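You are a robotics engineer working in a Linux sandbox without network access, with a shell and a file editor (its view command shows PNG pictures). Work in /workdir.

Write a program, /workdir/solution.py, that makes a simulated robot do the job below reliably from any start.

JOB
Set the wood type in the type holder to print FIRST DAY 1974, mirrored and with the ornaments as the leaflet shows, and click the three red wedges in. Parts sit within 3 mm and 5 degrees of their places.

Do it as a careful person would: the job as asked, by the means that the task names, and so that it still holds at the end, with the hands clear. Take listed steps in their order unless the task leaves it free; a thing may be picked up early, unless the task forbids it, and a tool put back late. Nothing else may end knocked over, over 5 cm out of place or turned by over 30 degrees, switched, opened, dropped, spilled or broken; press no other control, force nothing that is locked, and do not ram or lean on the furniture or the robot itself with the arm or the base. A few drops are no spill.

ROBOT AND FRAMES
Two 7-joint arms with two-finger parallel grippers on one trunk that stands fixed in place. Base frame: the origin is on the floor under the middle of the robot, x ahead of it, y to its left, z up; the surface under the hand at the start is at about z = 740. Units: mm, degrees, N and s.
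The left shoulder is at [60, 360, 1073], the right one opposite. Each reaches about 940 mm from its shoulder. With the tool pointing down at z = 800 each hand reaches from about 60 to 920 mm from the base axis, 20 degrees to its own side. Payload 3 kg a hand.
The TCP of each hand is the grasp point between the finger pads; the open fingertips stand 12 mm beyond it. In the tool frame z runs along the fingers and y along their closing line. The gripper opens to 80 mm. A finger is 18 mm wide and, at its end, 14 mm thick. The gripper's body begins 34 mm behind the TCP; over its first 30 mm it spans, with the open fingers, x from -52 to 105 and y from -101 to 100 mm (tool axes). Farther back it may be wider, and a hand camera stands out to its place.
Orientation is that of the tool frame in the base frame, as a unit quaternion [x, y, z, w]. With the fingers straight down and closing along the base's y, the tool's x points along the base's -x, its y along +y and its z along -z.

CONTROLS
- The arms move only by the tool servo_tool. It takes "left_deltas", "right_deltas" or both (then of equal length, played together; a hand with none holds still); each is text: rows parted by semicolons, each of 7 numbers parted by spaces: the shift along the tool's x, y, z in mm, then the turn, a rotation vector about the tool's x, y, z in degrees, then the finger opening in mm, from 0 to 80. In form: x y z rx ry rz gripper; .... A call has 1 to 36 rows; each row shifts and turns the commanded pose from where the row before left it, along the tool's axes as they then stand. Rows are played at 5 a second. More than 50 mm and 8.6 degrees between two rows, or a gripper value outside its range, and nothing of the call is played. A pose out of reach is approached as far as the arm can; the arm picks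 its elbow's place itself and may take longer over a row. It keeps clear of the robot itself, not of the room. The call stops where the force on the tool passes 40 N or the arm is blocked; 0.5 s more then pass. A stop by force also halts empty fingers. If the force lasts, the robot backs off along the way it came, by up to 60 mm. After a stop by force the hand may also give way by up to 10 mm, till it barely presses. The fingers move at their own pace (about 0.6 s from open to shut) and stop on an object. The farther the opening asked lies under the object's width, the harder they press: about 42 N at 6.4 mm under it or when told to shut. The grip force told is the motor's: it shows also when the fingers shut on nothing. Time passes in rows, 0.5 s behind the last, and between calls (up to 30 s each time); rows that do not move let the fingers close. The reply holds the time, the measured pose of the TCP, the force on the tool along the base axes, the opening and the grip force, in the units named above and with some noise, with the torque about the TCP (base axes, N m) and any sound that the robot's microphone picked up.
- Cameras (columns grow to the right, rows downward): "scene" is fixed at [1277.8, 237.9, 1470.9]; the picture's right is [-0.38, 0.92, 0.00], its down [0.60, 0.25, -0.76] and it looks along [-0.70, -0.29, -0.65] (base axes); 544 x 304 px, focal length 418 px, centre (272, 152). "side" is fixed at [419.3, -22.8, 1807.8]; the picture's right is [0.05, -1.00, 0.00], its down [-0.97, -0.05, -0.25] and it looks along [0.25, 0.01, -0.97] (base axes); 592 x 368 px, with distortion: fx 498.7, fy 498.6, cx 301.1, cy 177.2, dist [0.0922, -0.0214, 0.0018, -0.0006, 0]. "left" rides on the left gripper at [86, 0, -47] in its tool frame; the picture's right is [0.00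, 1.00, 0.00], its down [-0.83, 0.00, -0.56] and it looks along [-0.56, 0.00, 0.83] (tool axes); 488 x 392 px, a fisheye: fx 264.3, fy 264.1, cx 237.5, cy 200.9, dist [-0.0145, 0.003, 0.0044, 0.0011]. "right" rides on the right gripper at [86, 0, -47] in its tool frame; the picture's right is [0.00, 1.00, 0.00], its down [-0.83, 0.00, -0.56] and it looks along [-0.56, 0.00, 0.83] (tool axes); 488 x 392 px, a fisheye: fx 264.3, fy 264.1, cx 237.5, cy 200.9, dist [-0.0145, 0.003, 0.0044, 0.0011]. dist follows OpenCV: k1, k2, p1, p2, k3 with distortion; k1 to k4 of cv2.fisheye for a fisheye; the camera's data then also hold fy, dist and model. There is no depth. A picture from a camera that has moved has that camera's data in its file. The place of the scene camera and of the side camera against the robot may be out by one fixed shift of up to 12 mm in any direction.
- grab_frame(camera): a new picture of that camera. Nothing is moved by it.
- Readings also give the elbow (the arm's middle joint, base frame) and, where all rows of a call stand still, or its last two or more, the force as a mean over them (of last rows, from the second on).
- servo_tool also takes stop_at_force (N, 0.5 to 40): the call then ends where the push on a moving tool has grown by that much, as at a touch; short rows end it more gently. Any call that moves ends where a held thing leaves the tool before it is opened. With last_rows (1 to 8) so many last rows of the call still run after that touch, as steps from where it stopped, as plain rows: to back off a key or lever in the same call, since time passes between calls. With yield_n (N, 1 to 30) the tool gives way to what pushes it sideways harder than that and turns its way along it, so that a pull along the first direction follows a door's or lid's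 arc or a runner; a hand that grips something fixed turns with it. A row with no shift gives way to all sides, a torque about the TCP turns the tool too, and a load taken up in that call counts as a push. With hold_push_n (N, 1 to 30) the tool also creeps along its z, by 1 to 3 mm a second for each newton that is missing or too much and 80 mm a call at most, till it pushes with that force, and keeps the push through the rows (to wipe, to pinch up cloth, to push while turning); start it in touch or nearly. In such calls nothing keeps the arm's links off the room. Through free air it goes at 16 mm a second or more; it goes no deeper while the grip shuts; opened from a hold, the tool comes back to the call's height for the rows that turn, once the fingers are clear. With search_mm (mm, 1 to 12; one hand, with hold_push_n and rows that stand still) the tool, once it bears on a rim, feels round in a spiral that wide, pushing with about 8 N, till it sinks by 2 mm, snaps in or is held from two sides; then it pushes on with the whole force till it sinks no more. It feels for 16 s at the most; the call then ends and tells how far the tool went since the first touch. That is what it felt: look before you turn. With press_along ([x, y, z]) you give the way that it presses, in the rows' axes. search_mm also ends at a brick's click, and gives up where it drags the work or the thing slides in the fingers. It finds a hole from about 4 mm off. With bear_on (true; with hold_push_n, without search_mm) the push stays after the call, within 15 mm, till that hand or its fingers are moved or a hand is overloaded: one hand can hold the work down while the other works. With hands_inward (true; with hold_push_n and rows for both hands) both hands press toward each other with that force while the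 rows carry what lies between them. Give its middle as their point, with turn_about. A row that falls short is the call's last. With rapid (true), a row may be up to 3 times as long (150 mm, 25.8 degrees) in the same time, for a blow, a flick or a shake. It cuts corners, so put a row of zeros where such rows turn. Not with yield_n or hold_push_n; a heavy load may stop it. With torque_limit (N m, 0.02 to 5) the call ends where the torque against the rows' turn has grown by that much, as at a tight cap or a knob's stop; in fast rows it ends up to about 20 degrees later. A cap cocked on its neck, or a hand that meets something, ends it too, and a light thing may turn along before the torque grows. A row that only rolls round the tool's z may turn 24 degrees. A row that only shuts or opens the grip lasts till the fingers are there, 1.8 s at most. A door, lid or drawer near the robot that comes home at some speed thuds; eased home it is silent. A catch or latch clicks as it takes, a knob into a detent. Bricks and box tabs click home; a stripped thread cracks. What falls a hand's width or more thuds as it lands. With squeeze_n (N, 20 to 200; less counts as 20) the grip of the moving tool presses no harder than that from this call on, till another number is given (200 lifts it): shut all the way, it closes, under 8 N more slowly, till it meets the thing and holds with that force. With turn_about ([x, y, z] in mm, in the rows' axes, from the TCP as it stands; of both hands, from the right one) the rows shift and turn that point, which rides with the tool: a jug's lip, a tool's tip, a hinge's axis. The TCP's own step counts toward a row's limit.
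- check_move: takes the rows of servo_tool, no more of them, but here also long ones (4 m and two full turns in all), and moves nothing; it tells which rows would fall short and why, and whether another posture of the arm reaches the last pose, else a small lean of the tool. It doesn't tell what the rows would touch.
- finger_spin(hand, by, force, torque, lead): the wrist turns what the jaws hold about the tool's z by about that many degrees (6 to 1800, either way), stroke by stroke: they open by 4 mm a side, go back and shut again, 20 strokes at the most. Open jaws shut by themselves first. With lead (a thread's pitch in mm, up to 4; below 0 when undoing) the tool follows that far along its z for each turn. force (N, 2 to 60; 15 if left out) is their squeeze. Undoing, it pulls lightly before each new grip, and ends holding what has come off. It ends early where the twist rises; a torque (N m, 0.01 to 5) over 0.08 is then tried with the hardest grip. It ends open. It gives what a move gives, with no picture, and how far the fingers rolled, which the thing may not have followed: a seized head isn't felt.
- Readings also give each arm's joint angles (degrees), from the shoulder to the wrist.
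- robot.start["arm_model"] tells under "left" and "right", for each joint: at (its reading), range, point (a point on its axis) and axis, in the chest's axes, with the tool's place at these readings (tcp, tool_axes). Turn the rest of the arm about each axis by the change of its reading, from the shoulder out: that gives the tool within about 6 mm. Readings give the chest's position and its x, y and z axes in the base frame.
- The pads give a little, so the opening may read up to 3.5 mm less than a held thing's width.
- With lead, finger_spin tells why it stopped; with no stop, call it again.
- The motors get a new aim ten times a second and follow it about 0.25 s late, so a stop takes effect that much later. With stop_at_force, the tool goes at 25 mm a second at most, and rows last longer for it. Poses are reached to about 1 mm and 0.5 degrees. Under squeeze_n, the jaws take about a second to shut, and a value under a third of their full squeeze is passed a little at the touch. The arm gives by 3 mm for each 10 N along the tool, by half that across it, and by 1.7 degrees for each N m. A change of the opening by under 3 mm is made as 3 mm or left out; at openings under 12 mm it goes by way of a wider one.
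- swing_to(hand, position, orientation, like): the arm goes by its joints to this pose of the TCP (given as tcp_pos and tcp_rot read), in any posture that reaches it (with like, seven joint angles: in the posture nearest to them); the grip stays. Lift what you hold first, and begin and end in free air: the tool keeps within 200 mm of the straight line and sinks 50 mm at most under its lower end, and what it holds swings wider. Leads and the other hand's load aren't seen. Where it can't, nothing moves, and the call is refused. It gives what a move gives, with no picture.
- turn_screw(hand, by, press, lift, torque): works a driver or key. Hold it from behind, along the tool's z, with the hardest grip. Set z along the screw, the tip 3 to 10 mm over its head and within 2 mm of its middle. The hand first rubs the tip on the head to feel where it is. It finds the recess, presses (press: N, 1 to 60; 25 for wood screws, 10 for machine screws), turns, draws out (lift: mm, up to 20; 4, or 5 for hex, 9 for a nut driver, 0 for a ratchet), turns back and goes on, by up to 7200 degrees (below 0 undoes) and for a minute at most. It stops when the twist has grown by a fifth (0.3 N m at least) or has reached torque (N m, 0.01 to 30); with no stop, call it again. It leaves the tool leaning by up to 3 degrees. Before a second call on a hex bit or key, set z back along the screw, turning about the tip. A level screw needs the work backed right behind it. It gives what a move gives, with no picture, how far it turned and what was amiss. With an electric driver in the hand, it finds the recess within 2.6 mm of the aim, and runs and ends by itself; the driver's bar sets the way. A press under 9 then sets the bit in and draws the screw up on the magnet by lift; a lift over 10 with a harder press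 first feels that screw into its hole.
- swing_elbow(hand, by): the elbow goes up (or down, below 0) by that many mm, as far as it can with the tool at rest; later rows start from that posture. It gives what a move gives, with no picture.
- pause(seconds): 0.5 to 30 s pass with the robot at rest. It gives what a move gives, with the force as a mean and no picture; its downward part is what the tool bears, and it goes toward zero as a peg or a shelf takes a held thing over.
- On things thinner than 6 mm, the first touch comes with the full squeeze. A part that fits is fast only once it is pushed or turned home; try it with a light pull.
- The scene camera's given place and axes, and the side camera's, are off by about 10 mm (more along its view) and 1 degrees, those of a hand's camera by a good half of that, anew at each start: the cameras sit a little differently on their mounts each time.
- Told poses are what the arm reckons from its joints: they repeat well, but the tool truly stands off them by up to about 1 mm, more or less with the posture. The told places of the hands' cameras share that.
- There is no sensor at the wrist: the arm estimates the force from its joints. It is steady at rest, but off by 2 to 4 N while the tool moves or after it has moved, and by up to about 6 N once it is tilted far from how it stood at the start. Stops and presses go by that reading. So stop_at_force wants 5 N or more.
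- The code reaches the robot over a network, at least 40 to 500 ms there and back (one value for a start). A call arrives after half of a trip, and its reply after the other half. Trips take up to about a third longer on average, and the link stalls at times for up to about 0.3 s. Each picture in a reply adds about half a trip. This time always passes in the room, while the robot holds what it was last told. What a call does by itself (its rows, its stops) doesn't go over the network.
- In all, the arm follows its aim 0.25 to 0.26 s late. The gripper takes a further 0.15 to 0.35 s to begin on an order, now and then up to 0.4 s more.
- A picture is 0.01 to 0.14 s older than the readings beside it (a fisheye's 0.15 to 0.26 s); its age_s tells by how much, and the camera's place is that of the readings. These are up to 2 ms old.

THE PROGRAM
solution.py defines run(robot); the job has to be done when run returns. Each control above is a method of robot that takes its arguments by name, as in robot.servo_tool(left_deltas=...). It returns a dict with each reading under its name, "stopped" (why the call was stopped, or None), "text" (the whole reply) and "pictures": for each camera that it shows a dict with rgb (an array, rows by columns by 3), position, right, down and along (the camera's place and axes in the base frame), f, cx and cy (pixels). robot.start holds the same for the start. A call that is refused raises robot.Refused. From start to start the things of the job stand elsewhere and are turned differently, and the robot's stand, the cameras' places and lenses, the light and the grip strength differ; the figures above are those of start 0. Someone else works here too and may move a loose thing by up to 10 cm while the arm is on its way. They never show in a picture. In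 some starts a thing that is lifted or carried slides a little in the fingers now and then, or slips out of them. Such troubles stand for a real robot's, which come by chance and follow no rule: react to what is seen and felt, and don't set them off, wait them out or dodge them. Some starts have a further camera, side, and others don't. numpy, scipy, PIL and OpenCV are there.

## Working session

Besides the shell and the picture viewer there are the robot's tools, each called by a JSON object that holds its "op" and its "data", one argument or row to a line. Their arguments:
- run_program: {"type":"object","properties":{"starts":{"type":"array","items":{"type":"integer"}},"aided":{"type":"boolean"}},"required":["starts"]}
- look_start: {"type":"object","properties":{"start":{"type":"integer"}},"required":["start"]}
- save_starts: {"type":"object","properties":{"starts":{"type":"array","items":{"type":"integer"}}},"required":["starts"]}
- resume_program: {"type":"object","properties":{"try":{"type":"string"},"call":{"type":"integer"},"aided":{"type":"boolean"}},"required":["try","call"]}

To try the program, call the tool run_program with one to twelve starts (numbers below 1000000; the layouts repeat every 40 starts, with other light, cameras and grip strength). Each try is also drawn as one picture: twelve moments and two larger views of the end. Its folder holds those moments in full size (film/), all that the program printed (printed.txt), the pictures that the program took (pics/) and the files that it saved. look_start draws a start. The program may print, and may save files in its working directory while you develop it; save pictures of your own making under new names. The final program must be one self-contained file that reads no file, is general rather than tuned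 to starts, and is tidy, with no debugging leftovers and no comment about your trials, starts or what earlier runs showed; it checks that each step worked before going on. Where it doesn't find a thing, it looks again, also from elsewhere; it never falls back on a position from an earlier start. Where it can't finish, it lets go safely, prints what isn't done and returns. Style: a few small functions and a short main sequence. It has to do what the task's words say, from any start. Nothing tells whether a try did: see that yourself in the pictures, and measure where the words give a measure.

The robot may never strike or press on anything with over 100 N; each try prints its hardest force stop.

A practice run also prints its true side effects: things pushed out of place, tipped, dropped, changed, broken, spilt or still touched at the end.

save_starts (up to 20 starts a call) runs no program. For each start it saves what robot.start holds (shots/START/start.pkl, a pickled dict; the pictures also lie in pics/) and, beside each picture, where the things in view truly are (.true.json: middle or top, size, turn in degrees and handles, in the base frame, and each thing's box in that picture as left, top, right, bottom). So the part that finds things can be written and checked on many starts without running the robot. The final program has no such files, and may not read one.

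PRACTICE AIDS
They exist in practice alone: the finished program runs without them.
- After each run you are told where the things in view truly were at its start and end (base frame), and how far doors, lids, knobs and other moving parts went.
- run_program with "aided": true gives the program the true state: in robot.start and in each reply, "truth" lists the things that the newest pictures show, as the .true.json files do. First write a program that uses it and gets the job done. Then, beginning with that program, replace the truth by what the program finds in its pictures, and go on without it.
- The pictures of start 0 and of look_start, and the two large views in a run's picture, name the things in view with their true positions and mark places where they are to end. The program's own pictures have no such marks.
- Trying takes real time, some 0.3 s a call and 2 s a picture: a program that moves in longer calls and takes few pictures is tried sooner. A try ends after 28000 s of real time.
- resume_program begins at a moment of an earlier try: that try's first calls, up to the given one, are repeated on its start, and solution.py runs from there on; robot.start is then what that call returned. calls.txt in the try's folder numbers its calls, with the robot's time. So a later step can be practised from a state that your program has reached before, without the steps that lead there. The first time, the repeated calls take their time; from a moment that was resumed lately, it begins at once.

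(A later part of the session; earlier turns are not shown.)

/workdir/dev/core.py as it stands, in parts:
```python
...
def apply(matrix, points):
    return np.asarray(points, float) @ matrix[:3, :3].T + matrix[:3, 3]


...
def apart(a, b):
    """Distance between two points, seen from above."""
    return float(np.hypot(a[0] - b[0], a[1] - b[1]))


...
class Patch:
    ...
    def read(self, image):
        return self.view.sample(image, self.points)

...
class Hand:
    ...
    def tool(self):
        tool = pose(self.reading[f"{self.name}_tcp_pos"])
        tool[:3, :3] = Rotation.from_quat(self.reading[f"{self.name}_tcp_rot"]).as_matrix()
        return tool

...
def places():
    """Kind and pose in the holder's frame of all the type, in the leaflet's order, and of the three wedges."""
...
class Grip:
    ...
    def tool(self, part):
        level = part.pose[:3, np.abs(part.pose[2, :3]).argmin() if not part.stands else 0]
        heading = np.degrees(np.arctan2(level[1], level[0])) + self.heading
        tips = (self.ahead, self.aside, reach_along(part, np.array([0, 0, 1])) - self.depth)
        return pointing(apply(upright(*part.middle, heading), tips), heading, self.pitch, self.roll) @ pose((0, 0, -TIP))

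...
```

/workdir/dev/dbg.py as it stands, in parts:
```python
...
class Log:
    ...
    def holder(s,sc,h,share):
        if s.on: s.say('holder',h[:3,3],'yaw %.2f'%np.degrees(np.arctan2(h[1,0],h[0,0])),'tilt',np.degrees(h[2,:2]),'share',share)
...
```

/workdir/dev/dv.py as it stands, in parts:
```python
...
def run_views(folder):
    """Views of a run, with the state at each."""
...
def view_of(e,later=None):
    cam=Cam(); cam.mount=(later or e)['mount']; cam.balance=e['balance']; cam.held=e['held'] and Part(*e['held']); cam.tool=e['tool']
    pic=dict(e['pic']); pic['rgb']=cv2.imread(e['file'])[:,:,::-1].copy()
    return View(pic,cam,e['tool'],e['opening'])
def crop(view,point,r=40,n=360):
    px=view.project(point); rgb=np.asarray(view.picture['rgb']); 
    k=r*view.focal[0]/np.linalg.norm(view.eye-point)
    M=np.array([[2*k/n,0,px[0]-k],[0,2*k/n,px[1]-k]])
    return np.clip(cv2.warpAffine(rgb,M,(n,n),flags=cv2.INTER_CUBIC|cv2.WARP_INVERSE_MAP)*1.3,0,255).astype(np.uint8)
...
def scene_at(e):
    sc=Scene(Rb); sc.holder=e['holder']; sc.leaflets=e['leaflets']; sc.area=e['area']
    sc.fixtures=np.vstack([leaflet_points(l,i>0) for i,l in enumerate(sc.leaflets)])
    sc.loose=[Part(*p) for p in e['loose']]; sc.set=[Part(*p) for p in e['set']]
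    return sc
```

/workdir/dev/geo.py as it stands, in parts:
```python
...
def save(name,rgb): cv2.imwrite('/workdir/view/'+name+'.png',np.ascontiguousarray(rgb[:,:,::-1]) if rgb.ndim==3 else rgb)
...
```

{"op": "run_program", "data": {
  "starts": [139,140,142,143,144,146]
}}

```text
start 139: the program ran to its end; ended at 919 s after 486 calls; force stops 0; side effects: none; picture: runs/034_start139/film.png
truly, at the start (base frame, mm): type holder middle [703.0, 150.0, 751.0], turned 113.0 degrees; letter f type middle [661.0, -85.0, 752.0], turned 165.0 degrees; letter i type middle [793.0, 472.0, 752.0], turned -91.0 degrees; letter r type middle [644.0, 363.0, 752.0], turned 158.0 degrees; letter s type middle [518.0, 30.0, 752.0], turned 49.0 degrees; letter t type middle [714.0, 352.0, 752.0], turned 84.0 degrees; letter d type middle [598.0, -27.0, 752.0], turned 57.0 degrees; letter a type middle [727.0, 17.0, 752.0], turned 46.0 degrees; letter y type middle [573.0, 289.0, 752.0], turned -61.0 degrees; post horn type middle [620.0, -168.0, 752.0], turned 158.0 degrees; star type middle [638.0, 462.0, 752.0], turned 145.0 degrees; figure one type middle [626.0, 15.0, 752.0], turned -128.0 degrees; figure nine type middle [786.0, 387.0, 752.0], turned -94.0 degrees; figure seven type middle [560.0, 39.0, 752.0], turned -114.0 degrees; figure four type middle [577.0, 185.0, 752.0], turned 111.0 degrees; star type middle [677.0, 294.0, 752.0], turned -83.0 degrees
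truly, at the end (base frame, mm): type holder middle [703.0, 150.0, 751.0], turned 113.0 degrees; letter f type middle [650.0, 191.0, 762.0], turned 113.0 degrees; letter i type middle [654.0, 180.0, 762.0], turned 112.0 degrees; letter r type middle [660.0, 168.0, 762.0], turned 113.0 degrees; letter s type middle [665.0, 154.0, 762.0], turned 112.0 degrees; letter t type middle [671.0, 140.0, 762.0], turned 112.0 degrees; letter d type middle [678.0, 208.0, 762.0], turned 113.0 degrees; letter a type middle [685.0, 193.0, 762.0], turned 113.0 degrees; letter y type middle [692.0, 178.0, 762.0], turned 113.0 degrees; post horn type middle [701.0, 155.0, 762.0], turned 113.0 degrees; star type middle [709.0, 224.0, 762.0], turned 113.0 degrees; figure one type middle [714.0, 211.0, 762.0], turned 113.0 degrees; figure nine type middle [719.0, 200.0, 762.0], turned 113.0 degrees; figure seven type middle [724.0, 187.0, 762.0], turned 113.0 degrees; figure four type middle [730.0, 173.0, 762.0], turned 113.0 degrees; star type middle [737.0, 158.0, 762.0], turned -67.0 degrees
While setting the wedge: the part doesn't go into its pocket.
The type is set and the three wedges have clicked in.

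start 140: the program ran to its end; ended at 889 s after 480 calls; force stops 0; side effects: none; picture: runs/034_start140/film.png
truly, at the start (base frame, mm): type holder middle [668.0, 8.0, 751.0], turned -84.0 degrees; letter f type middle [537.0, -71.0, 752.0], turned 99.0 degrees; letter i type middle [620.0, -118.0, 752.0], turned -25.0 degrees; letter r type middle [540.0, 128.0, 752.0], turned -29.0 degrees; letter s type middle [513.0, -9.0, 752.0], turned 24.0 degrees; letter t type middle [691.0, 228.0, 752.0], turned 93.0 degrees; letter d type middle [742.0, -259.0, 752.0], turned 36.0 degrees; letter a type middle [634.0, -220.0, 752.0], turned 130.0 degrees; letter y type middle [779.0, 23.0, 752.0], turned 123.0 degrees; post horn type middle [558.0, -170.0, 752.0], turned -75.0 degrees; star type middle [456.0, 101.0, 752.0], turned 158.0 degrees; figure one type middle [570.0, 91.0, 752.0], turned 66.0 degrees; figure nine type middle [524.0, 262.0, 752.0], turned -97.0 degrees; figure seven type middle [794.0, 206.0, 752.0], turned 123.0 degrees; figure four type middle [700.0, 329.0, 752.0], turned 109.0 degrees; star type middle [733.0, 146.0, 752.0], turned -94.0 degrees
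truly, at the end (base frame, mm): type holder middle [668.0, 8.0, 751.0], turned -84.0 degrees; letter f type middle [707.0, -47.0, 762.0], turned -84.0 degrees; letter i type middle [706.0, -35.0, 762.0], turned -84.0 degrees; letter r type middle [705.0, -23.0, 762.0], turned -84.0 degrees; letter s type middle [703.0, -8.0, 762.0], turned 97.0 degrees; letter t type middle [702.0, 7.0, 762.0], turned -84.0 degrees; letter d type middle [674.0, -56.0, 762.0], turned -84.0 degrees; letter a type middle [673.0, -39.0, 762.0], turned -85.0 degrees; letter y type middle [671.0, -22.0, 762.0], turned -84.0 degrees; post horn type middle [668.0, 3.0, 762.0], turned -84.0 degrees; star type middle [634.0, 10.0, 762.0], turned 97.0 degrees; figure one type middle [640.0, -48.0, 762.0], turned -84.0 degrees; figure nine type middle [639.0, -35.0, 762.0], turned -84.0 degrees; figure seven type middle [637.0, -21.0, 762.0], turned -84.0 degrees; figure four type middle [636.0, -6.0, 762.0], turned -84.0 degrees; star type middle [641.0, -62.0, 762.0], turned -84.0 degrees
The type is set and the three wedges have clicked in.

start 142: the program ran to its end; ended at 984 s after 536 calls; force stops 1, the hardest at 40 N; side effects: none; picture: runs/034_start142/film.png
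truly, at the start (base frame, mm): type holder middle [675.0, -10.0, 751.0], turned -90.0 degrees; letter f type middle [751.0, -129.0, 752.0], turned -132.0 degrees; letter i type middle [553.0, 102.0, 752.0], turned 65.0 degrees; letter r type middle [716.0, 369.0, 752.0], turned -15.0 degrees; letter s type middle [541.0, -10.0, 752.0], turned -86.0 degrees; letter t type middle [764.0, 5.0, 752.0], turned 53.0 degrees; letter d type middle [798.0, -118.0, 752.0], turned -6.0 degrees; letter a type middle [563.0, -239.0, 752.0], turned -139.0 degrees; letter y type middle [615.0, 209.0, 752.0], turned -128.0 degrees; post horn type middle [625.0, -207.0, 752.0], turned -3.0 degrees; star type middle [573.0, 201.0, 752.0], turned -96.0 degrees; figure one type middle [776.0, -74.0, 752.0], turned -110.0 degrees; figure nine type middle [617.0, 340.0, 752.0], turned -177.0 degrees; figure seven type middle [541.0, 52.0, 752.0], turned 163.0 degrees; figure four type middle [583.0, 268.0, 752.0], turned -155.0 degrees; star type middle [660.0, 185.0, 752.0], turned -87.0 degrees
truly, at the end (base frame, mm): type holder middle [675.0, -10.0, 751.0], turned -90.0 degrees; letter f type middle [709.0, -68.0, 762.0], turned -91.0 degrees; letter i type middle [709.0, -56.0, 762.0], turned 91.0 degrees; letter r type middle [709.0, -43.0, 762.0], turned -90.0 degrees; letter s type middle [709.0, -28.0, 762.0], turned -90.0 degrees; letter t type middle [709.0, -13.0, 762.0], turned -90.0 degrees; letter d type middle [676.0, -73.0, 762.0], turned -90.0 degrees; letter a type middle [675.0, -57.0, 762.0], turned -90.0 degrees; letter y type middle [675.0, -40.0, 762.0], turned -90.0 degrees; post horn type middle [675.0, -15.0, 762.0], turned -90.0 degrees; star type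 middle [642.0, -76.0, 762.0], turned -90.0 degrees; figure one type middle [642.0, -63.0, 762.0], turned -90.0 degrees; figure nine type middle [642.0, -50.0, 762.0], turned -90.0 degrees; figure seven type middle [642.0, -36.0, 762.0], turned -90.0 degrees; figure four type middle [642.0, -21.0, 762.0], turned -90.0 degrees; star type middle [641.0, -4.0, 762.0], turned -89.0 degrees
While setting the 4: the arm falls short.
While setting the 4: the arm falls short.
The type is set and the three wedges have clicked in.

start 143: the program ran to its end; ended at 1321 s after 594 calls; force stops 0; side effects: none; picture: runs/034_start143/film.png
truly, at the start (base frame, mm): type holder middle [685.0, -13.0, 751.0], turned -93.0 degrees; letter f type middle [789.0, -274.0, 752.0], turned 92.0 degrees; letter i type middle [796.0, 154.0, 752.0], turned -176.0 degrees; letter r type middle [453.0, 241.0, 752.0], turned -81.0 degrees; letter s type middle [738.0, -355.0, 752.0], turned -84.0 degrees; letter t type middle [538.0, 110.0, 752.0], turned 160.0 degrees; letter d type middle [511.0, -21.0, 752.0], turned -101.0 degrees; letter a type middle [814.0, -315.0, 752.0], turned 55.0 degrees; letter y type middle [721.0, 344.0, 752.0], turned 145.0 degrees; post horn type middle [571.0, -265.0, 752.0], turned 27.0 degrees; star type middle [623.0, 181.0, 752.0], turned -121.0 degrees; figure one type middle [622.0, -130.0, 752.0], turned -4.0 degrees; figure nine type middle [607.0, 247.0, 752.0], turned 0.0 degrees; figure seven type middle [794.0, -113.0, 752.0], turned -38.0 degrees; figure four type middle [796.0, 61.0, 752.0], turned 163.0 degrees; star type middle [560.0, -14.0, 752.0], turned -135.0 degrees
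truly, at the end (base frame, mm): type holder middle [685.0, -13.0, 751.0], turned -93.0 degrees; letter f type middle [715.0, -73.0, 762.0], turned -93.0 degrees; letter i type middle [716.0, -61.0, 762.0], turned 87.0 degrees; letter r type middle [716.0, -49.0, 762.0], turned -93.0 degrees; letter s type middle [717.0, -34.0, 762.0], turned -93.0 degrees; letter t type middle [718.0, -18.0, 762.0], turned -93.0 degrees; letter d type middle [681.0, -76.0, 762.0], turned -93.0 degrees; letter a type middle [682.0, -60.0, 762.0], turned -93.0 degrees; letter y type middle [683.0, -43.0, 762.0], turned -93.0 degrees; post horn type middle [685.0, -18.0, 762.0], turned -93.0 degrees; star type middle [652.0, -5.0, 762.0], turned -93.0 degrees; figure one type middle [648.0, -63.0, 762.0], turned -93.0 degrees; figure nine type middle [649.0, -51.0, 762.0], turned -93.0 degrees; figure seven type middle [650.0, -37.0, 762.0], turned -93.0 degrees; figure four type middle [651.0, -22.0, 762.0], turned -93.0 degrees; star type middle [647.0, -77.0, 762.0], turned -93.0 degrees
While setting the I: the I has slipped out of the fingers.
While setting the S: the S has slipped out of the fingers.
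While setting the Y: the Y isn't as it was seen before.
While setting the wedge: the part's face can't be read from there.
The type is set and the three wedges have clicked in.

start 144: the program ran to its end; ended at 1222 s after 303 calls; force stops 0; side effects: none; picture: runs/034_start144/film.png
truly, at the start (base frame, mm): type holder middle [675.0, 140.0, 751.0], turned -90.0 degrees; letter f type middle [791.0, 175.0, 752.0], turned -64.0 degrees; letter i type middle [711.0, 305.0, 752.0], turned 19.0 degrees; letter r type middle [617.0, 380.0, 752.0], turned 25.0 degrees; letter s type middle [803.0, 88.0, 752.0], turned -56.0 degrees; letter t type middle [670.0, 283.0, 752.0], turned -54.0 degrees; letter d type middle [566.0, 132.0, 752.0], turned -153.0 degrees; letter a type middle [491.0, 24.0, 752.0], turned 118.0 degrees; letter y type middle [776.0, 355.0, 752.0], turned 134.0 degrees; post horn type middle [657.0, -79.0, 752.0], turned 152.0 degrees; star type middle [628.0, 292.0, 752.0], turned -89.0 degrees; figure one type middle [550.0, -82.0, 752.0], turned 117.0 degrees; figure nine type middle [684.0, 475.0, 752.0], turned -124.0 degrees; figure seven type middle [774.0, 458.0, 752.0], turned -87.0 degrees; figure four type middle [796.0, 298.0, 752.0], turned 44.0 degrees; star type middle [569.0, 233.0, 752.0], turned -179.0 degrees
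truly, at the end (base frame, mm): type holder middle [675.0, 140.0, 751.0], turned -90.0 degrees; letter f type middle [709.0, 82.0, 762.0], turned -90.0 degrees; letter i type middle [709.0, 111.0, 755.0], turned -89.0 degrees; letter r type middle [617.0, 380.0, 752.0], turned 25.0 degrees; letter s type middle [803.0, 88.0, 752.0], turned -56.0 degrees; letter t type middle [670.0, 283.0, 752.0], turned -54.0 degrees; letter d type middle [566.0, 132.0, 752.0], turned -153.0 degrees; letter a type middle [491.0, 24.0, 752.0], turned 118.0 degrees; letter y type middle [776.0, 355.0, 752.0], turned 134.0 degrees; post horn type middle [657.0, -79.0, 752.0], turned 152.0 degrees; star type middle [628.0, 292.0, 752.0], turned -89.0 degrees; figure one type middle [550.0, -82.0, 752.0], turned 117.0 degrees; figure nine type middle [684.0, 475.0, 752.0], turned -124.0 degrees; figure seven type middle [774.0, 458.0, 752.0], turned -87.0 degrees; figure four type middle [796.0, 298.0, 752.0], turned 44.0 degrees; star type middle [569.0, 233.0, 752.0], turned -179.0 degrees
While setting the I: the I can't be reached.
While setting the I: the I can't be reached.
While setting the I: the I can't be reached.
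While setting the I: the I can't be reached.
While setting the I: the I can't be reached.
While setting the I: the I can't be reached.
While setting the I: the I can't be reached.
While setting the I: the I can't be reached.
While setting the I: the I can't be reached.
While setting the I: the I can't be reached.
While setting the I: the I can't be reached.
While setting the I: the I can't be reached.
While setting the I: the I can't be reached.
While setting the I: the I can't be reached.
While setting the I: the I can't be reached.
While setting the I: the I can't be reached.
While setting the I: the I can't be reached.
While setting the I: the I can't be reached.
While setting the I: the I can't be reached.
Not done: setting the I has failed. Still to be set: ['I', 'R', 'S', 'T', 'D', 'A', 'Y', 'horn', 'star', '1', '9', '7', '4', 'star', 'waves', 'wedge', 'wedge', 'wedge']

start 146: the program ran to its end; ended at 840 s after 467 calls; force stops 0; side effects: none; picture: runs/034_start146/film.png
truly, at the start (base frame, mm): type holder middle [676.0, 112.0, 751.0], turned -88.0 degrees; letter f type middle [689.0, -103.0, 752.0], turned 105.0 degrees; letter i type middle [607.0, -72.0, 752.0], turned 15.0 degrees; letter r type middle [701.0, 279.0, 752.0], turned 128.0 degrees; letter s type middle [880.0, -194.0, 752.0], turned 158.0 degrees; letter t type middle [612.0, 294.0, 752.0], turned -104.0 degrees; letter d type middle [741.0, 268.0, 752.0], turned -86.0 degrees; letter a type middle [534.0, -186.0, 752.0], turned 47.0 degrees; letter y type middle [775.0, 328.0, 752.0], turned 122.0 degrees; post horn type middle [778.0, 57.0, 752.0], turned 27.0 degrees; star type middle [558.0, 392.0, 752.0], turned 20.0 degrees; figure one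 type middle [588.0, -109.0, 752.0], turned 134.0 degrees; figure nine type middle [492.0, 391.0, 752.0], turned -130.0 degrees; figure seven type middle [537.0, 142.0, 752.0], turned -107.0 degrees; figure four type middle [463.0, 181.0, 752.0], turned 56.0 degrees; star type middle [577.0, 176.0, 752.0], turned -64.0 degrees
truly, at the end (base frame, mm): type holder middle [676.0, 112.0, 751.0], turned -88.0 degrees; letter f type middle [712.0, 55.0, 762.0], turned -88.0 degrees; letter i type middle [711.0, 67.0, 762.0], turned 92.0 degrees; letter r type middle [711.0, 79.0, 762.0], turned -88.0 degrees; letter s type middle [710.0, 94.0, 762.0], turned 93.0 degrees; letter t type middle [709.0, 110.0, 762.0], turned -87.0 degrees; letter d type middle [678.0, 48.0, 762.0], turned -88.0 degrees; letter a type middle [677.0, 66.0, 762.0], turned -88.0 degrees; letter y type middle [677.0, 84.0, 762.0], turned -87.0 degrees; post horn type middle [676.0, 109.0, 762.0], turned -88.0 degrees; star type middle [645.0, 44.0, 762.0], turned -88.0 degrees; figure one type middle [644.0, 58.0, 762.0], turned -88.0 degrees; figure nine type middle [643.0, 71.0, 762.0], turned -88.0 degrees; figure seven type middle [643.0, 85.0, 762.0], turned -88.0 degrees; figure four type middle [642.0, 100.0, 762.0], turned -88.0 degrees; star type middle [642.0, 116.0, 762.0], turned -88.0 degrees
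While setting the I: stopped in row 9 (left hand): the held thing left the tool; the commanded pose is now the measured one.
While setting the S: the part's face can't be read from there.
While clicking a wedge in: the arm falls short.
While clicking a wedge in: the arm falls short.
While clicking a wedge in: the arm falls short.
Not done: clicking a wedge in has failed. Still to be set: ['wedge', 'wedge']
```

```bash
cd /workdir/runs; f=034_start144/debug.txt; n=$(grep -n "approach I" $f | head -1 | cut -d: -f1); sed -n "$n,$((n+36))p" $f | cut -c1-200
```

```text
 291 approach I left Grip(heading=0, pitch=0, roll=0, depth=4.2, ahead=0.0, aside=0.0)
 294   move l [710.76 304.84 810.  ] hd 19 err [-0.26  0.16 -1.8 ] w 29.7 F [ 1.7 -1.6  1.1] t 185.20  
 295 view 35 left elbow [315.9, 283.1, 1260.0]
 297 note I [710.2  304.84 750.2 ] yaw 19.3 up 1.00 misfit 0.08
 300   move l [710.2  304.84 781.4 ] hd 19 err [ 0.2  -0.14  0.1 ] w 29.7 F [ 0.8 -3.6 -0.2] t 189.20  
 301   move l [710.4 304.7 768.2] hd 19 err [-0.1  0.2  0.5] w 29.7 F [ 0.5 -3.3  0.4] t 190.80 {'stop_at_force': 8} 
 302   move l [710.3 304.9 768.7] hd 19 err [-0.1  0.1 -0.1] w 19.5 F [ 0.5 -3.1  0.3] t 192.90  
 303   move l [710.17 305.16 810.  ] hd 19 err [-0.47 -0.76 -0.1 ] w 19.5 F [ 1.2 -2.2 -1.1] t 194.30  
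 303 aim 0.51 drop 4.69
 308   move l [708.18  48.51 810.  ] hd -90 err [ 0.32  0.89 -1.1 ] w 19.5 F [-0.3 -2.1 -0.3] t 198.50  
 310 view 36 left elbow [327.9, 241.0, 1216.1]
 310 holder [675.   141.11 761.71] yaw -90.09 tilt [ 0.04 -0.07] share 0.98
 310 hold I change [-0.84  0.29  0.  ] [ 0. -0.  0.] misfit 0.05
 310 hold I change [-0.44  0.28 -0.19] [ 0.   -3.56  0.  ] misfit 0.04
 310 aim 0.51 drop 4.74
 312   move l [708.07 101.39 805.4 ] hd -90 err [ 0.63 -0.69  0.  ] w 19.5 F [-0.2 -1.6  0.9] t 201.20  
 314   move l [708.07 101.39 805.4 ] hd -90 err [0.03 0.31 0.1 ] w 19.5 F [ 1.5 -0.9  1.6] t 203.00  
 317   move l [708.1  101.7  783.15] hd -90 err [-0.4   0.1  -0.75] w 19.5 F [ 1.  -2.2 -0.2] t 206.40 {'stop_at_force': 5} 
 321   move l [707.68  90.3  782.41] hd -90 err [0.72 4.1  0.39] w 19.5 F [-0.8 -1.8 -1.7] t 210.20 {'stop_at_force': 5} ["stopped in row 16 (left hand): the force on the tool changed by as much as wa
 321 closed at 1.40 holder z 761.71
 322   move l [708.4  96.1 782.8] hd -90 err [-0.1 -0.1 -0.3] w 19.5 F [ 0.4 -3.  -1.1] t 211.40  
 322 free 1.60
 323   move l [708.3  96.  782.5] hd -90 err [0. 0. 0.] w 23.8 F [ 0.3 -3.  -1. ] t 212.80  
 325   move l [708.3  96.  810. ] hd -90 err [-0.7  0.3  0.9] w 23.8 F [ 0.3 -2.6  0. ] t 213.90  
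 326   move l [707.99  49.8  810.  ] hd -90 err [ 0.01  0.2  -0.6 ] w 23.8 F [ 0.6 -1.9  2.1] t 215.50  
 327 view 37 left elbow [329.0, 244.1, 1216.9]
 327 holder [674.91 140.63 761.76] yaw -90.10 tilt [ 0.05 -0.03] share 0.97
 327 seat I [ 0.49  0.21 -0.  ] yaw -0.59 misfit 0.33
 329   move l [735.86  89.4  830.  ] hd -22 err [-0.16  0.2  -0.4 ] w 79.9 F [-1.1 -4.1 -0.6] t 220.10  
 331 view 38 left elbow [324.0, 234.1, 1218.0]
 333   move l [692.56  75.18 830.  ] hd -122 err [-0.26 -0.88  0.5 ] w 79.9 F [-0.5 -2.4  1. ] t 224.20  
 335 view 39 left elbow [322.1, 272.0, 1247.0]
 338   move l [723.93 125.74 830.  ] hd 58 err [-0.03  0.36 -0.5 ] w 79.9 F [-0.9 -3.3 -1.6] t 230.40  
 338 view 40 left elbow [304.0, 210.9, 1230.9]
 355 examined I [707.92 110.62 755.  ] yaw 89.5 up 0.00 misfit 0.06
 355 note I [707.92 110.62 755.  ] yaw 89.5 up 0.00 misfit 0.06
 462 SETBACK the I can't be reached
```

```bash
cd /workdir/runs; f=034_start146/debug.txt; n=$(grep -n "seat wedge" $f | head -1 | cut -d: -f1); sed -n "$((n-6)),$((n+14))p" $f | cut -c1-200; echo; n=$(grep -n "held thing left" $f | head -1 | cut -d: -f1); sed -n "$((n-12)),$((n+6))p" $f | cut -c1-220
```

```text
 860   move r [708.9  122.6  787.24] hd 92 err [-0.2  -0.7  -0.64] w 19.5 F [ 0.6  0.9 -1.8] t 805.00 {'stop_at_force': 5} 
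 861   move r [708.7 121.9 786.6] hd 92 err [0.  0.2 0.2] w 23.6 F [ 0.2  1.6 -2.5] t 806.20  
 861   move r [708.7 122.1 810. ] hd 92 err [0.  0.1 0.7] w 23.6 F [ 0.   0.  -1.9] t 807.10  
 862   move r [708.82 122.54 880.  ] hd 92 err [-0.22 -0.74 -0.1 ] w 23.6 F [ 1.8  1.5 -2.2] t 808.60  
 863 view 96 right elbow [323.0, -181.8, 1149.0]
 863 holder [675.73 110.54 762.58] yaw -88.10 tilt [ 0.01 -0.02] share 0.90
 863 seat wedge [-0.14 -0.33 -0.  ] yaw -0.09 misfit 0.02
 864   move r [708.6 121.8 879.9] hd 92 err [0.  0.1 0. ] w 0.0 F [ 1.9  1.6 -2.2] t 810.80  
 865   move r [708.56 128.66 810.  ] hd 92 err [-0.66 -1.96 17.  ] w 0.0 F [ 0.4 -0.4 -3.4] t 811.90  
 865 SHORT [36.1, 80.8, 1.9, 22.8, -0.3, 75.1, -55.5]
 866   move r [587.97  36.61 827.  ] hd 92 err [-0.47 -0.31 -0.3 ] w 0.0 F [ 0.5  1.3 -1.5] t 814.20  
 867   move r [708.56 128.66 810.  ] hd 92 err [-5.66 -4.46  0.6 ] w 0.0 F [-1.8  0.2 -2.4] t 815.80  
 867 SHORT [36.8, 80.8, 0.4, 24.9, -0.3, 74.4, -54.6]
 868   move r [583.08  33.96 810.6 ] hd 92 err [-0.38 -0.86 -0.7 ] w 0.0 F [ 2.6 -0.6 -1.8] t 818.20  
 868 SETBACK the arm falls short
 869   move r [582.7  33.1 809.9] hd 92 err [-0.1 -0.2  0.3] w 0.0 F [ 2.7  0.  -2. ] t 819.40  
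 870   move r [708.56 128.66 810.  ] hd 92 err [-5.26 -3.96 -0.1 ] w 0.0 F [ 0.7 -0.2 -1.6] t 821.00  
 870 SHORT [37.0, 79.4, 0.2, 27.7, -0.2, 72.9, -54.5]
 871   move r [583.5   34.44 809.9 ] hd 91 err [-0.6  -0.34  0.6 ] w 0.0 F [ 0.7  2.2 -2.3] t 823.20  
 872   move r [708.56 128.66 810.  ] hd 92 err [-5.96 -4.96 -0.6 ] w 0.0 F [ 0.1  0.1 -1.6] t 825.00  
 872 SHORT [36.8, 81.4, 0.7, 24.0, -0.8, 74.8, -54.4]

 247 holder [675.62 111.66 762.14] yaw -88.03 tilt [ 0.07 -0.04] share 0.97
 247 seat F [-0.49 -0.23  0.  ] yaw 0.74 misfit 0.09
 247 approach I left Grip(heading=180, pitch=0, roll=0, depth=4.2, ahead=0.0, aside=0.0)
 250   move r [ 350. -500.  980.] hd -0 err [-0.6 -0.2 -2.2] w 23.6 F [ 0.  -0.3 -2. ] t 148.90  
 253   move l [606.18 -72.72 810.  ] hd -165 err [ 0.52  0.52 -0.1 ] w 29.1 F [-0.1  1.2 -1.9] t 154.20  
 254 view 33 left elbow [237.9, 131.9, 1224.1]
 256 note I [607.   -71.76 750.2 ] yaw 15.1 up 1.00 misfit 0.07
 259   move l [607.   -71.76 781.4 ] hd -165 err [ 0.8   0.06 -0.3 ] w 29.1 F [-1.5  0.2 -0.3] t 157.80  
 260   move l [607.8 -71.7 768.2] hd -165 err [-0.6 -0.1 -0.3] w 29.1 F [ 0.   0.  -0.9] t 159.20 {'stop_at_force': 8} 
 261   move l [607.2 -71.8 767.9] hd -165 err [0.  0.  0.1] w 19.5 F [ 0.  -0.1 -1. ] t 160.80  
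 262   move l [607.45 -71.77 810.  ] hd -165 err [0.15 0.77 0.  ] w 19.5 F [-0.4  1.7 -1.4] t 162.00  
 262 aim 0.53 drop 5.49
 265   move l [712.18  20.78 810.  ] hd -88 err [-11.58 -11.18   1.4 ] w 5.6 F [-1.   0.2 -0.8] t 164.60  ['stopped in row 9 (left hand): the held thing left the tool; the commanded pose is now the measured one']
 265 SETBACK stopped in row 9 (left hand): the held thing left the tool; the commanded pose is now the measured one
 268   move l [682.83  19.27 910.  ] hd -29 err [-0.13  0.23  0.4 ] w 79.7 F [-0.5  0.8 -2. ] t 168.90  
 269 view 34 left elbow [234.1, 133.0, 1230.9]
 270 elbow [234.1, 133.0, 1230.9] [269.1, 200.0, 1265.9]
 273   move l [713.25  25.36 910.  ] hd -129 err [-0.15 -0.46  0.4 ] w 79.7 F [-1.9  0.8 -1.4] t 174.20  
 274 view 35 left elbow [305.0, 233.1, 1248.1]
```

```bash
cd /workdir/runs; f=034_start142/debug.txt; n=$(grep -n "stops so far" $f | head -1 | cut -d: -f1); sed -n "$((n-8)),$((n+1))p" $f | cut -c1-260; echo; n=$(grep -n "SHORT" $f | head -1 | cut -d: -f1); sed -n "$((n-8)),$((n+22))p" $f | sed "s/\['stops so far[^']*'\]//" | cut -c1-180; echo;  f=034_start139/debug.txt; n=$(grep -n "doesn't go" $f | head -1 | cut -d: -f1); sed -n "$((n-10)),$((n+14))p" $f | cut -c1-190
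```

```text
 544   move r [674.82  -9.66 804.55] hd 90 err [ 0.58 -0.64  0.25] w 19.4 F [-0.6  0.6 -0.3] t 472.90  
 546   move r [674.82  -9.66 804.55] hd 90 err [-0.32  0.56  0.15] w 19.4 F [ 1.   1.4 -0.8] t 474.60  
 548   move r [674.5   -9.1  785.58] hd 90 err [ 0.4  -0.4  -0.48] w 19.4 F [ 0.1  0.2 -0.8] t 477.50 {'stop_at_force': 5} 
 552   move r [674.89 -20.09 785.08] hd 90 err [-0.19  3.99 -0.18] w 19.4 F [ 2.1  2.3 -0.4] t 481.00 {'stop_at_force': 5} ["stopped in row 14 (right hand): the force on the tool changed by as much as was asked; the commanded pose now lies on the row's line, a
 552 closed at 1.51 holder z 761.95
 553   move r [674.7 -14.4 784.9] hd 90 err [ 0.1 -0.8 -0.2] w 19.4 F [ 0.7  0.2 -0.5] t 482.00  
 554   move r [674.8 -14.4 784.7] hd 90 err [-0.5  0.1  0.3] w 19.4 F [2.2 0.9 0. ] t 483.10  
 554 free 1.80
 555   move r [674.3 -14.3 785. ] hd 90 err [-0.2  0.4 -0.5] w 25.0 F [-1.   1.2  1. ] t 484.10  ['stops so far: 1, the hardest at 40 N', 'stopped in row 2 (right hand): the force on the tool passed its limit at 40 N (the readings are from after the stop); the
 556   move r [674.1 -13.9 810. ] hd 90 err [-0.1  0.1  0.5] w 22.1 F [ 1.1  1.3 -1.1] t 485.70  ['stops so far: 1, the hardest at 40 N']

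 707 note 4 [583.38 268.12 750.2 ] yaw -155.3 up 1.00 misfit 0.10
 709   move l [583.38 268.12 781.4 ] hd -155 err [-0.58 -0.02  0.3 ] w 29.5 F [ 1.1  0.3 -0.2] t 671.50  
 710   move l [582.8 268.1 768.2] hd -155 err [ 0.5  0.6 -0.3] w 29.5 F [-0.4  1.4  0.7] t 672.90 {'stop_at_force': 8} 
 711   move l [583.3 268.7 767.9] hd -155 err [-0.1  0.   0. ] w 19.4 F [-0.4  1.3  0.7] t 674.60  
 712   move l [583.15 268.95 810.  ] hd -155 err [-0.25 -0.75  0.2 ] w 19.4 F [ 0.   0.3 -1. ] t 675.90  
 712 aim 0.47 drop 7.73
 713 elbow [276.0, 488.0, 1281.9] [271.1, 402.9, 1318.0]
 715   move l [641.47 -64.95 810.  ] hd -90 err [-5.17 27.05 -1.  ] w 19.4 F [0.6 0.1 0.8] t 680.50  
 715 SHORT [163.7, -98.8, -88.8, 84.4, -99.1, 90.3, -27.0]
 717   move l [512.86  47.33 809.  ] hd -95 err [ 0.24 -0.13  1.1 ] w 19.4 F [ 0.7  0.7 -0.9] t 682.40  
 718 elbow [357.9, 491.9, 1098.0] [318.0, 380.0, 1272.0]
 720   move l [641.47 -64.95 810.  ] hd -90 err [-20.47  18.35  -1.3 ] w 19.4 F [-0.8  0.5  0.7] t 686.40  
 720 SHORT [163.8, -98.6, -89.2, 86.2, -98.5, 90.5, -21.0]
 722   move l [499.55  41.43 808.7 ] hd -91 err [-1.05 -0.63  0.4 ] w 19.4 F [ 0.9  0.2 -0.2] t 688.50  
 722 SETBACK the arm falls short
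 724 aim 0.47 drop 7.73
 726 elbow [359.1, 488.8, 1098.9] [316.0, 375.0, 1275.1]
 728   move l [641.47 -64.95 810.  ] hd -90 err [-21.67  16.35  -0.4 ] w 19.4 F [0.  0.5 0.7] t 694.10  
 728 SHORT [163.9, -97.6, -90.0, 86.4, -97.7, 89.6, -19.8]
 730   move l [498.64  39.83 809.6 ] hd -90 err [-0.64 -0.03 -0.2 ] w 19.4 F [ 1.8 -0.5  0.1] t 696.20  
 732 elbow [359.0, 487.9, 1103.9] [314.1, 371.9, 1278.0]
 733   move l [641.47 -64.95 810.  ] hd -90 err [-22.37  17.95  -0.8 ] w 19.4 F [ 0.2  0.3 -0.5] t 700.20  
 733 SHORT [163.6, -95.9, -91.7, 86.8, -95.9, 88.1, -19.3]
 735   move l [497.83  41.28 809.2 ] hd -90 err [ 0.17 -0.68  0.5 ] w 19.4 F [ 0.9  0.8 -0.3] t 702.20  
 735 SETBACK the arm falls short
 738 elbow [359.0, 490.0, 1096.1] [311.0, 366.9, 1281.9]
 739 elbow [311.0, 366.9, 1281.9] [311.1, 368.1, 1281.9]
 740   move l [540.  -0. 810.] hd -80 err [ 0.5 -0.1 -0.5] w 19.4 F [-0.7  0.8  0. ] t 708.50  
 741 view 76 left elbow [348.2, 372.9, 1226.2]
 741 hold 4 change [-0.87  0.39 -0.  ] [-0. -0.  0.] misfit 0.05
 741 hold 4 change [-1.63  0.32  0.64] [-0.   -1.46  0.  ] misfit 0.04

 826 holder [702.77 149.72 762.48] yaw 112.67 tilt [0.01 0.03] share 0.87
 826 hold wedge change [-0.39  0.33 -0.  ] [ 0.  0. -0.] misfit 0.04
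 826 hold wedge change [-1.21  0.28  0.66] [ 0.   -0.17 -0.  ] misfit 0.03
 826 aim 1.20 drop 7.20
 828   move r [677.16 125.25 805.9 ] hd 113 err [0.54 0.05 0.2 ] w 19.5 F [-0.9 -0.7 -0.5] t 777.30  
 829   move r [677.16 125.25 805.9 ] hd 113 err [-0.46 -0.25  0.  ] w 19.5 F [-0.4 -1.1 -0.7] t 779.00  
 830   move r [677.16 125.25 805.9 ] hd 113 err [-0.06  0.15  0.1 ] w 19.5 F [-0.1  0.1 -0.4] t 780.80  
 832   move r [677.1 125.4 786.1] hd 113 err [ 0.8  0.1 13.1] w 19.5 F [-2.2 -1.3  0.3] t 782.90 {'stop_at_force': 5} ["stopped in row 6 (right hand): the force on the tool changed by as muc
 834   move r [677.9 125.5 786.1] hd 113 err [ 0.2  0.1 13. ] w 19.5 F [-1.7 -1.6  0.7] t 784.30 {'stop_at_force': 5} ["stopped in row 4 (right hand): the force on the tool changed by as muc
 835   move r [678.1 125.6 786.1] hd 113 err [-0.1  0.1 13. ] w 19.5 F [-3.  -1.2  0.8] t 785.80 {'stop_at_force': 5} ["stopped in row 3 (right hand): the force on the tool changed by as muc
 835 SETBACK the part doesn't go into its pocket
 838   move r [677.93 125.72 810.  ] hd 113 err [-0.43 -0.02 -0.2 ] w 19.5 F [-2.  -0.4 -0.7] t 788.70  
 838 aim 1.20 drop 7.20
 840   move r [659.32 167.97 810.  ] hd 113 err [ 0.38 -0.27 -0.2 ] w 19.5 F [-1.1 -0.5  0.6] t 790.50  
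 841 view 86 right elbow [319.2, -161.1, 1086.9]
 841 holder [703.05 149.74 762.77] yaw 112.65 tilt [0.01 0.04] share 0.88
 841 hold wedge change [-0.03 -0.03  0.  ] [-0.  0. -0.] misfit 0.04
 841 hold wedge change [-0.81 -0.05  0.6 ] [-0.   -0.55 -0.  ] misfit 0.03
 841 aim 1.20 drop 7.20
 843   move r [677.42 125.24 806.19] hd 113 err [-0.42  0.16  0.11] w 19.5 F [-1.9 -1.5  0.4] t 793.00  
 844   move r [677.   125.4  786.39] hd 112 err [ 1.    0.1  11.91] w 19.5 F [-1.3 -1.5 -0.4] t 795.20 {'stop_at_force': 5} ["stopped in row 7 (right hand): the force on the tool changed by 
 846   move r [678.   125.5  786.39] hd 112 err [-0.9  -0.2   0.41] w 19.5 F [-0.7 -0.2 -0.3] t 797.40 {'stop_at_force': 5} 
 847   move r [677.1 125.3 786.8] hd 112 err [0.  0.  0.2] w 23.7 F [-0.7 -0.2 -0.3] t 798.70  
 848   move r [677.1 125.3 810. ] hd 112 err [ 0.2  0.1 -1. ] w 23.7 F [-0.9 -0.9 -0.9] t 799.90  
 849   move r [659.59 167.97 810.  ] hd 113 err [-0.29  0.53  0.6 ] w 23.7 F [-1.7 -1.1 -0.6] t 801.70  
```

```bash
cd /workdir/runs; python - <<'EOF'
import glob,re,numpy as np
for f in sorted(glob.glob('02[89]*/debug.txt')+glob.glob('03*/debug.txt')):
    L=open(f).read().split('\n'); out=[]; seats={}
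    for i,l in enumerate(L):
        m=re.search(r'seat (\S+) \[(.*?)\]',l)
        if m: seats[m.group(1)]=float(m.group(2).split()[0])
        if 'hold wedge' in l and 'hold wedge' in L[i+1]:
            ch=re.search(r'change \[(.*?)\]',l).group(1).split()[0]
            s=[]
            for k in L[i+2:i+14]:
                if "stop_at_force': 5" in k: s.append(re.search(r'err \[(.*?)\]',k).group(1).split()[2])
                if 'view' in k or 'SETBACK' in k: break
            out.append('%s:%s'%(ch,'/'.join(s)))
    if out: print(f[:12],[seats.get(k) for k in ('T','horn','star')],out)
EOF
cd ../dev; cat > t75.py <<'EOF'
from dv import *
L=run_views('/workdir/runs/034_start139')
ims=[]
for k in (84,85,86,87):
    e=L[k]; v=view_of(e); sc=scene_at(e)
    p=sc.holder@places()[16].pose
    pt=apply(p,(0,0,15)) if k>84 else [x for x in sc.loose if x.kind=='wedge' and apart(x.middle,v.tool[:3,3])<10][0].middle
    ims.append(crop(v,pt,35,300))
save('a',np.hstack(ims))
EOF
python t75.py
```

```text
028_start0/d [0.84, -1.41, 1.77] ['0.11:0.54', '-0.33:-0.27', '-0.16:', '0.05:-0.48']
028_start11/ [0.51, 0.41, 1.65] ['0.23:1.7', '-0.67:0.22', '0.07:0.18', '-0.19:0.15']
028_start16/ [0.22, 0.58, 0.92] ['-0.46:0.35', '-0.07:0.54', '-0.16:-0.18']
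028_start21/ [-0.21, -0.76, 1.24] ['-0.8:0.36', '0.11:2.21', '0.08:-0.18', '-0.2:-0.06']
028_start36/ [0.58, -0.64, 1.44] ['-0.18:2.37', '-0.06:0.74', '0.96:0.08', '0.61:1.8', '0.55:0.23']
028_start6/d [-0.78, -0.17, 1.06] ['0.92:-0.68', '-0.26:0.52', '5.94:5.12', '-0.57:0.04']
029_start10/ [0.67, 0.52, 1.06] ['0.41:0.88', '0.75:3.1', '0.:1.16', '-0.35:0.64', '-0.29:0.82', '0.57:', '0.04:', '0.03:', '0.03:', '0.13:2.7', '1.:', '0.01:', '0.13:', '-0.01:', '0.08:3.7', '-0.53:', '0.03:', '-0.:', '0.06:', '0.11:', '0.16:', '0.01:', '0.06:', '1.97:2.33']
030_start25/ [0.14, -0.35, 0.98] ['-1.04:-0.42', '0.3:3.34', '-0.37:0.25', '0.44:2.61', '0.65:', '-0.18:', '-0.13:', '-0.07:', '-0.03:0.63', '-0.68:', '-0.27:', '-0.03:', '0.:', '-0.17:0.7', '-0.05:', '-0.1:', '0.04:', '-0.09:', '-0.02:0.31', '-0.34:', '-0.01:', '-0.03:', '-0.07:', '-0.22:1.7', '0.31:', '-0.26:', '0.06:', '-0.19:', '-0.15:0.27', '0.65:', '-0.17:', '0.15:', '-0.24:', '-0.11:0.53', '1.35:', '-0.06:', '-0.05:', '-0.09:', '-0.13:0.27', '0.52:', '-0.16:', '-0.:', '-0.13:', '-0.1:0.36', '0.44:', '-0.13:', '0.1:', '-0.24:', '-0.09:0.41', '-0.69:', '-0.07:', '-0.02:', '-0.11:', '-0.13:1.02', '0.3:', '-0.02:', '-0.04:', '-0.19:', '-0.14:1.8', '0.31:', '-0.1:', '-0.07:', '-0.14:', '-0.12:1.7', '0.67:', '-0.13:', '-0.13:', '-0.06:', '-0.18:0.18', '-0.17:', '-0.3:', '-0.01:', '-0.05:', '-0.12:1.9', '0.91:', '0.06:', '-0.06:', '-0.16:', '-0.08:0.87', '0.43:', '-0.13:', '-0.06:', '-0.28:', '-0.06:1.8', '0.49:', '-0.19:', '0.01:', '-0.06:', '-0.22:0.44']
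030_start29/ [0.01, -0.21, 0.64] ['0.16:-0.04', '2.75:0.47', '-0.12:1.97', '1.15:2.85', '0.8:', '0.04:', '-0.01:', '0.01:', '-0.1:2.8', '-0.48:2.9']
032_start129 [0.17, 1.3, -0.52] ['0.37:0.65', '1.04:0.3', '-0.15:-0.07']
032_start134 [1.29, 0.42, 0.99] ['-0.36:-0.38', '-0.05:0.15', '1.02:0.37']
032_start135 [0.89, 0.11, 1.26] ['-0.33:0.17', '0.34:0.33', '-0.13:0.3']
032_start42/ [1.14, -0.53, 0.96] ['-0.77:0.04', '2.73:0.5', '0.18:0.51']
033_start124 [1.42, -0.01, 1.85] ['0.76:0.14', '-0.31:0.87', '0.25:-0.13']
033_start137 [1.34, 1.07, -0.17] ['0.02:0.79', '-0.12:1.95', '0.15:1.2', '-0.16:0.64']
034_start139 [0.86, 0.66, 1.12] ['-0.39:13.1/13./13.', '-0.03:11.91/0.41', '0.08:-0.06', '-0.71:0.22']
034_start140 [0.68, 0.37, 1.48] ['-2.12:-0.87', '-0.27:-0.16', '-1.11:-0.54']
034_start142 [-0.27, -0.15, 1.47] ['-0.04:1.7', '-0.28:0.69', '-0.55:0.28', '-0.02:0.65']
034_start143 [-0.3, 0.43, 1.11] ['0.38:-0.09', '-0.12:-0.29', '-0.37:1.37', '0.15:-0.18']
034_start146 [0.98, 0.36, 1.12] ['-0.03:-0.64']
```

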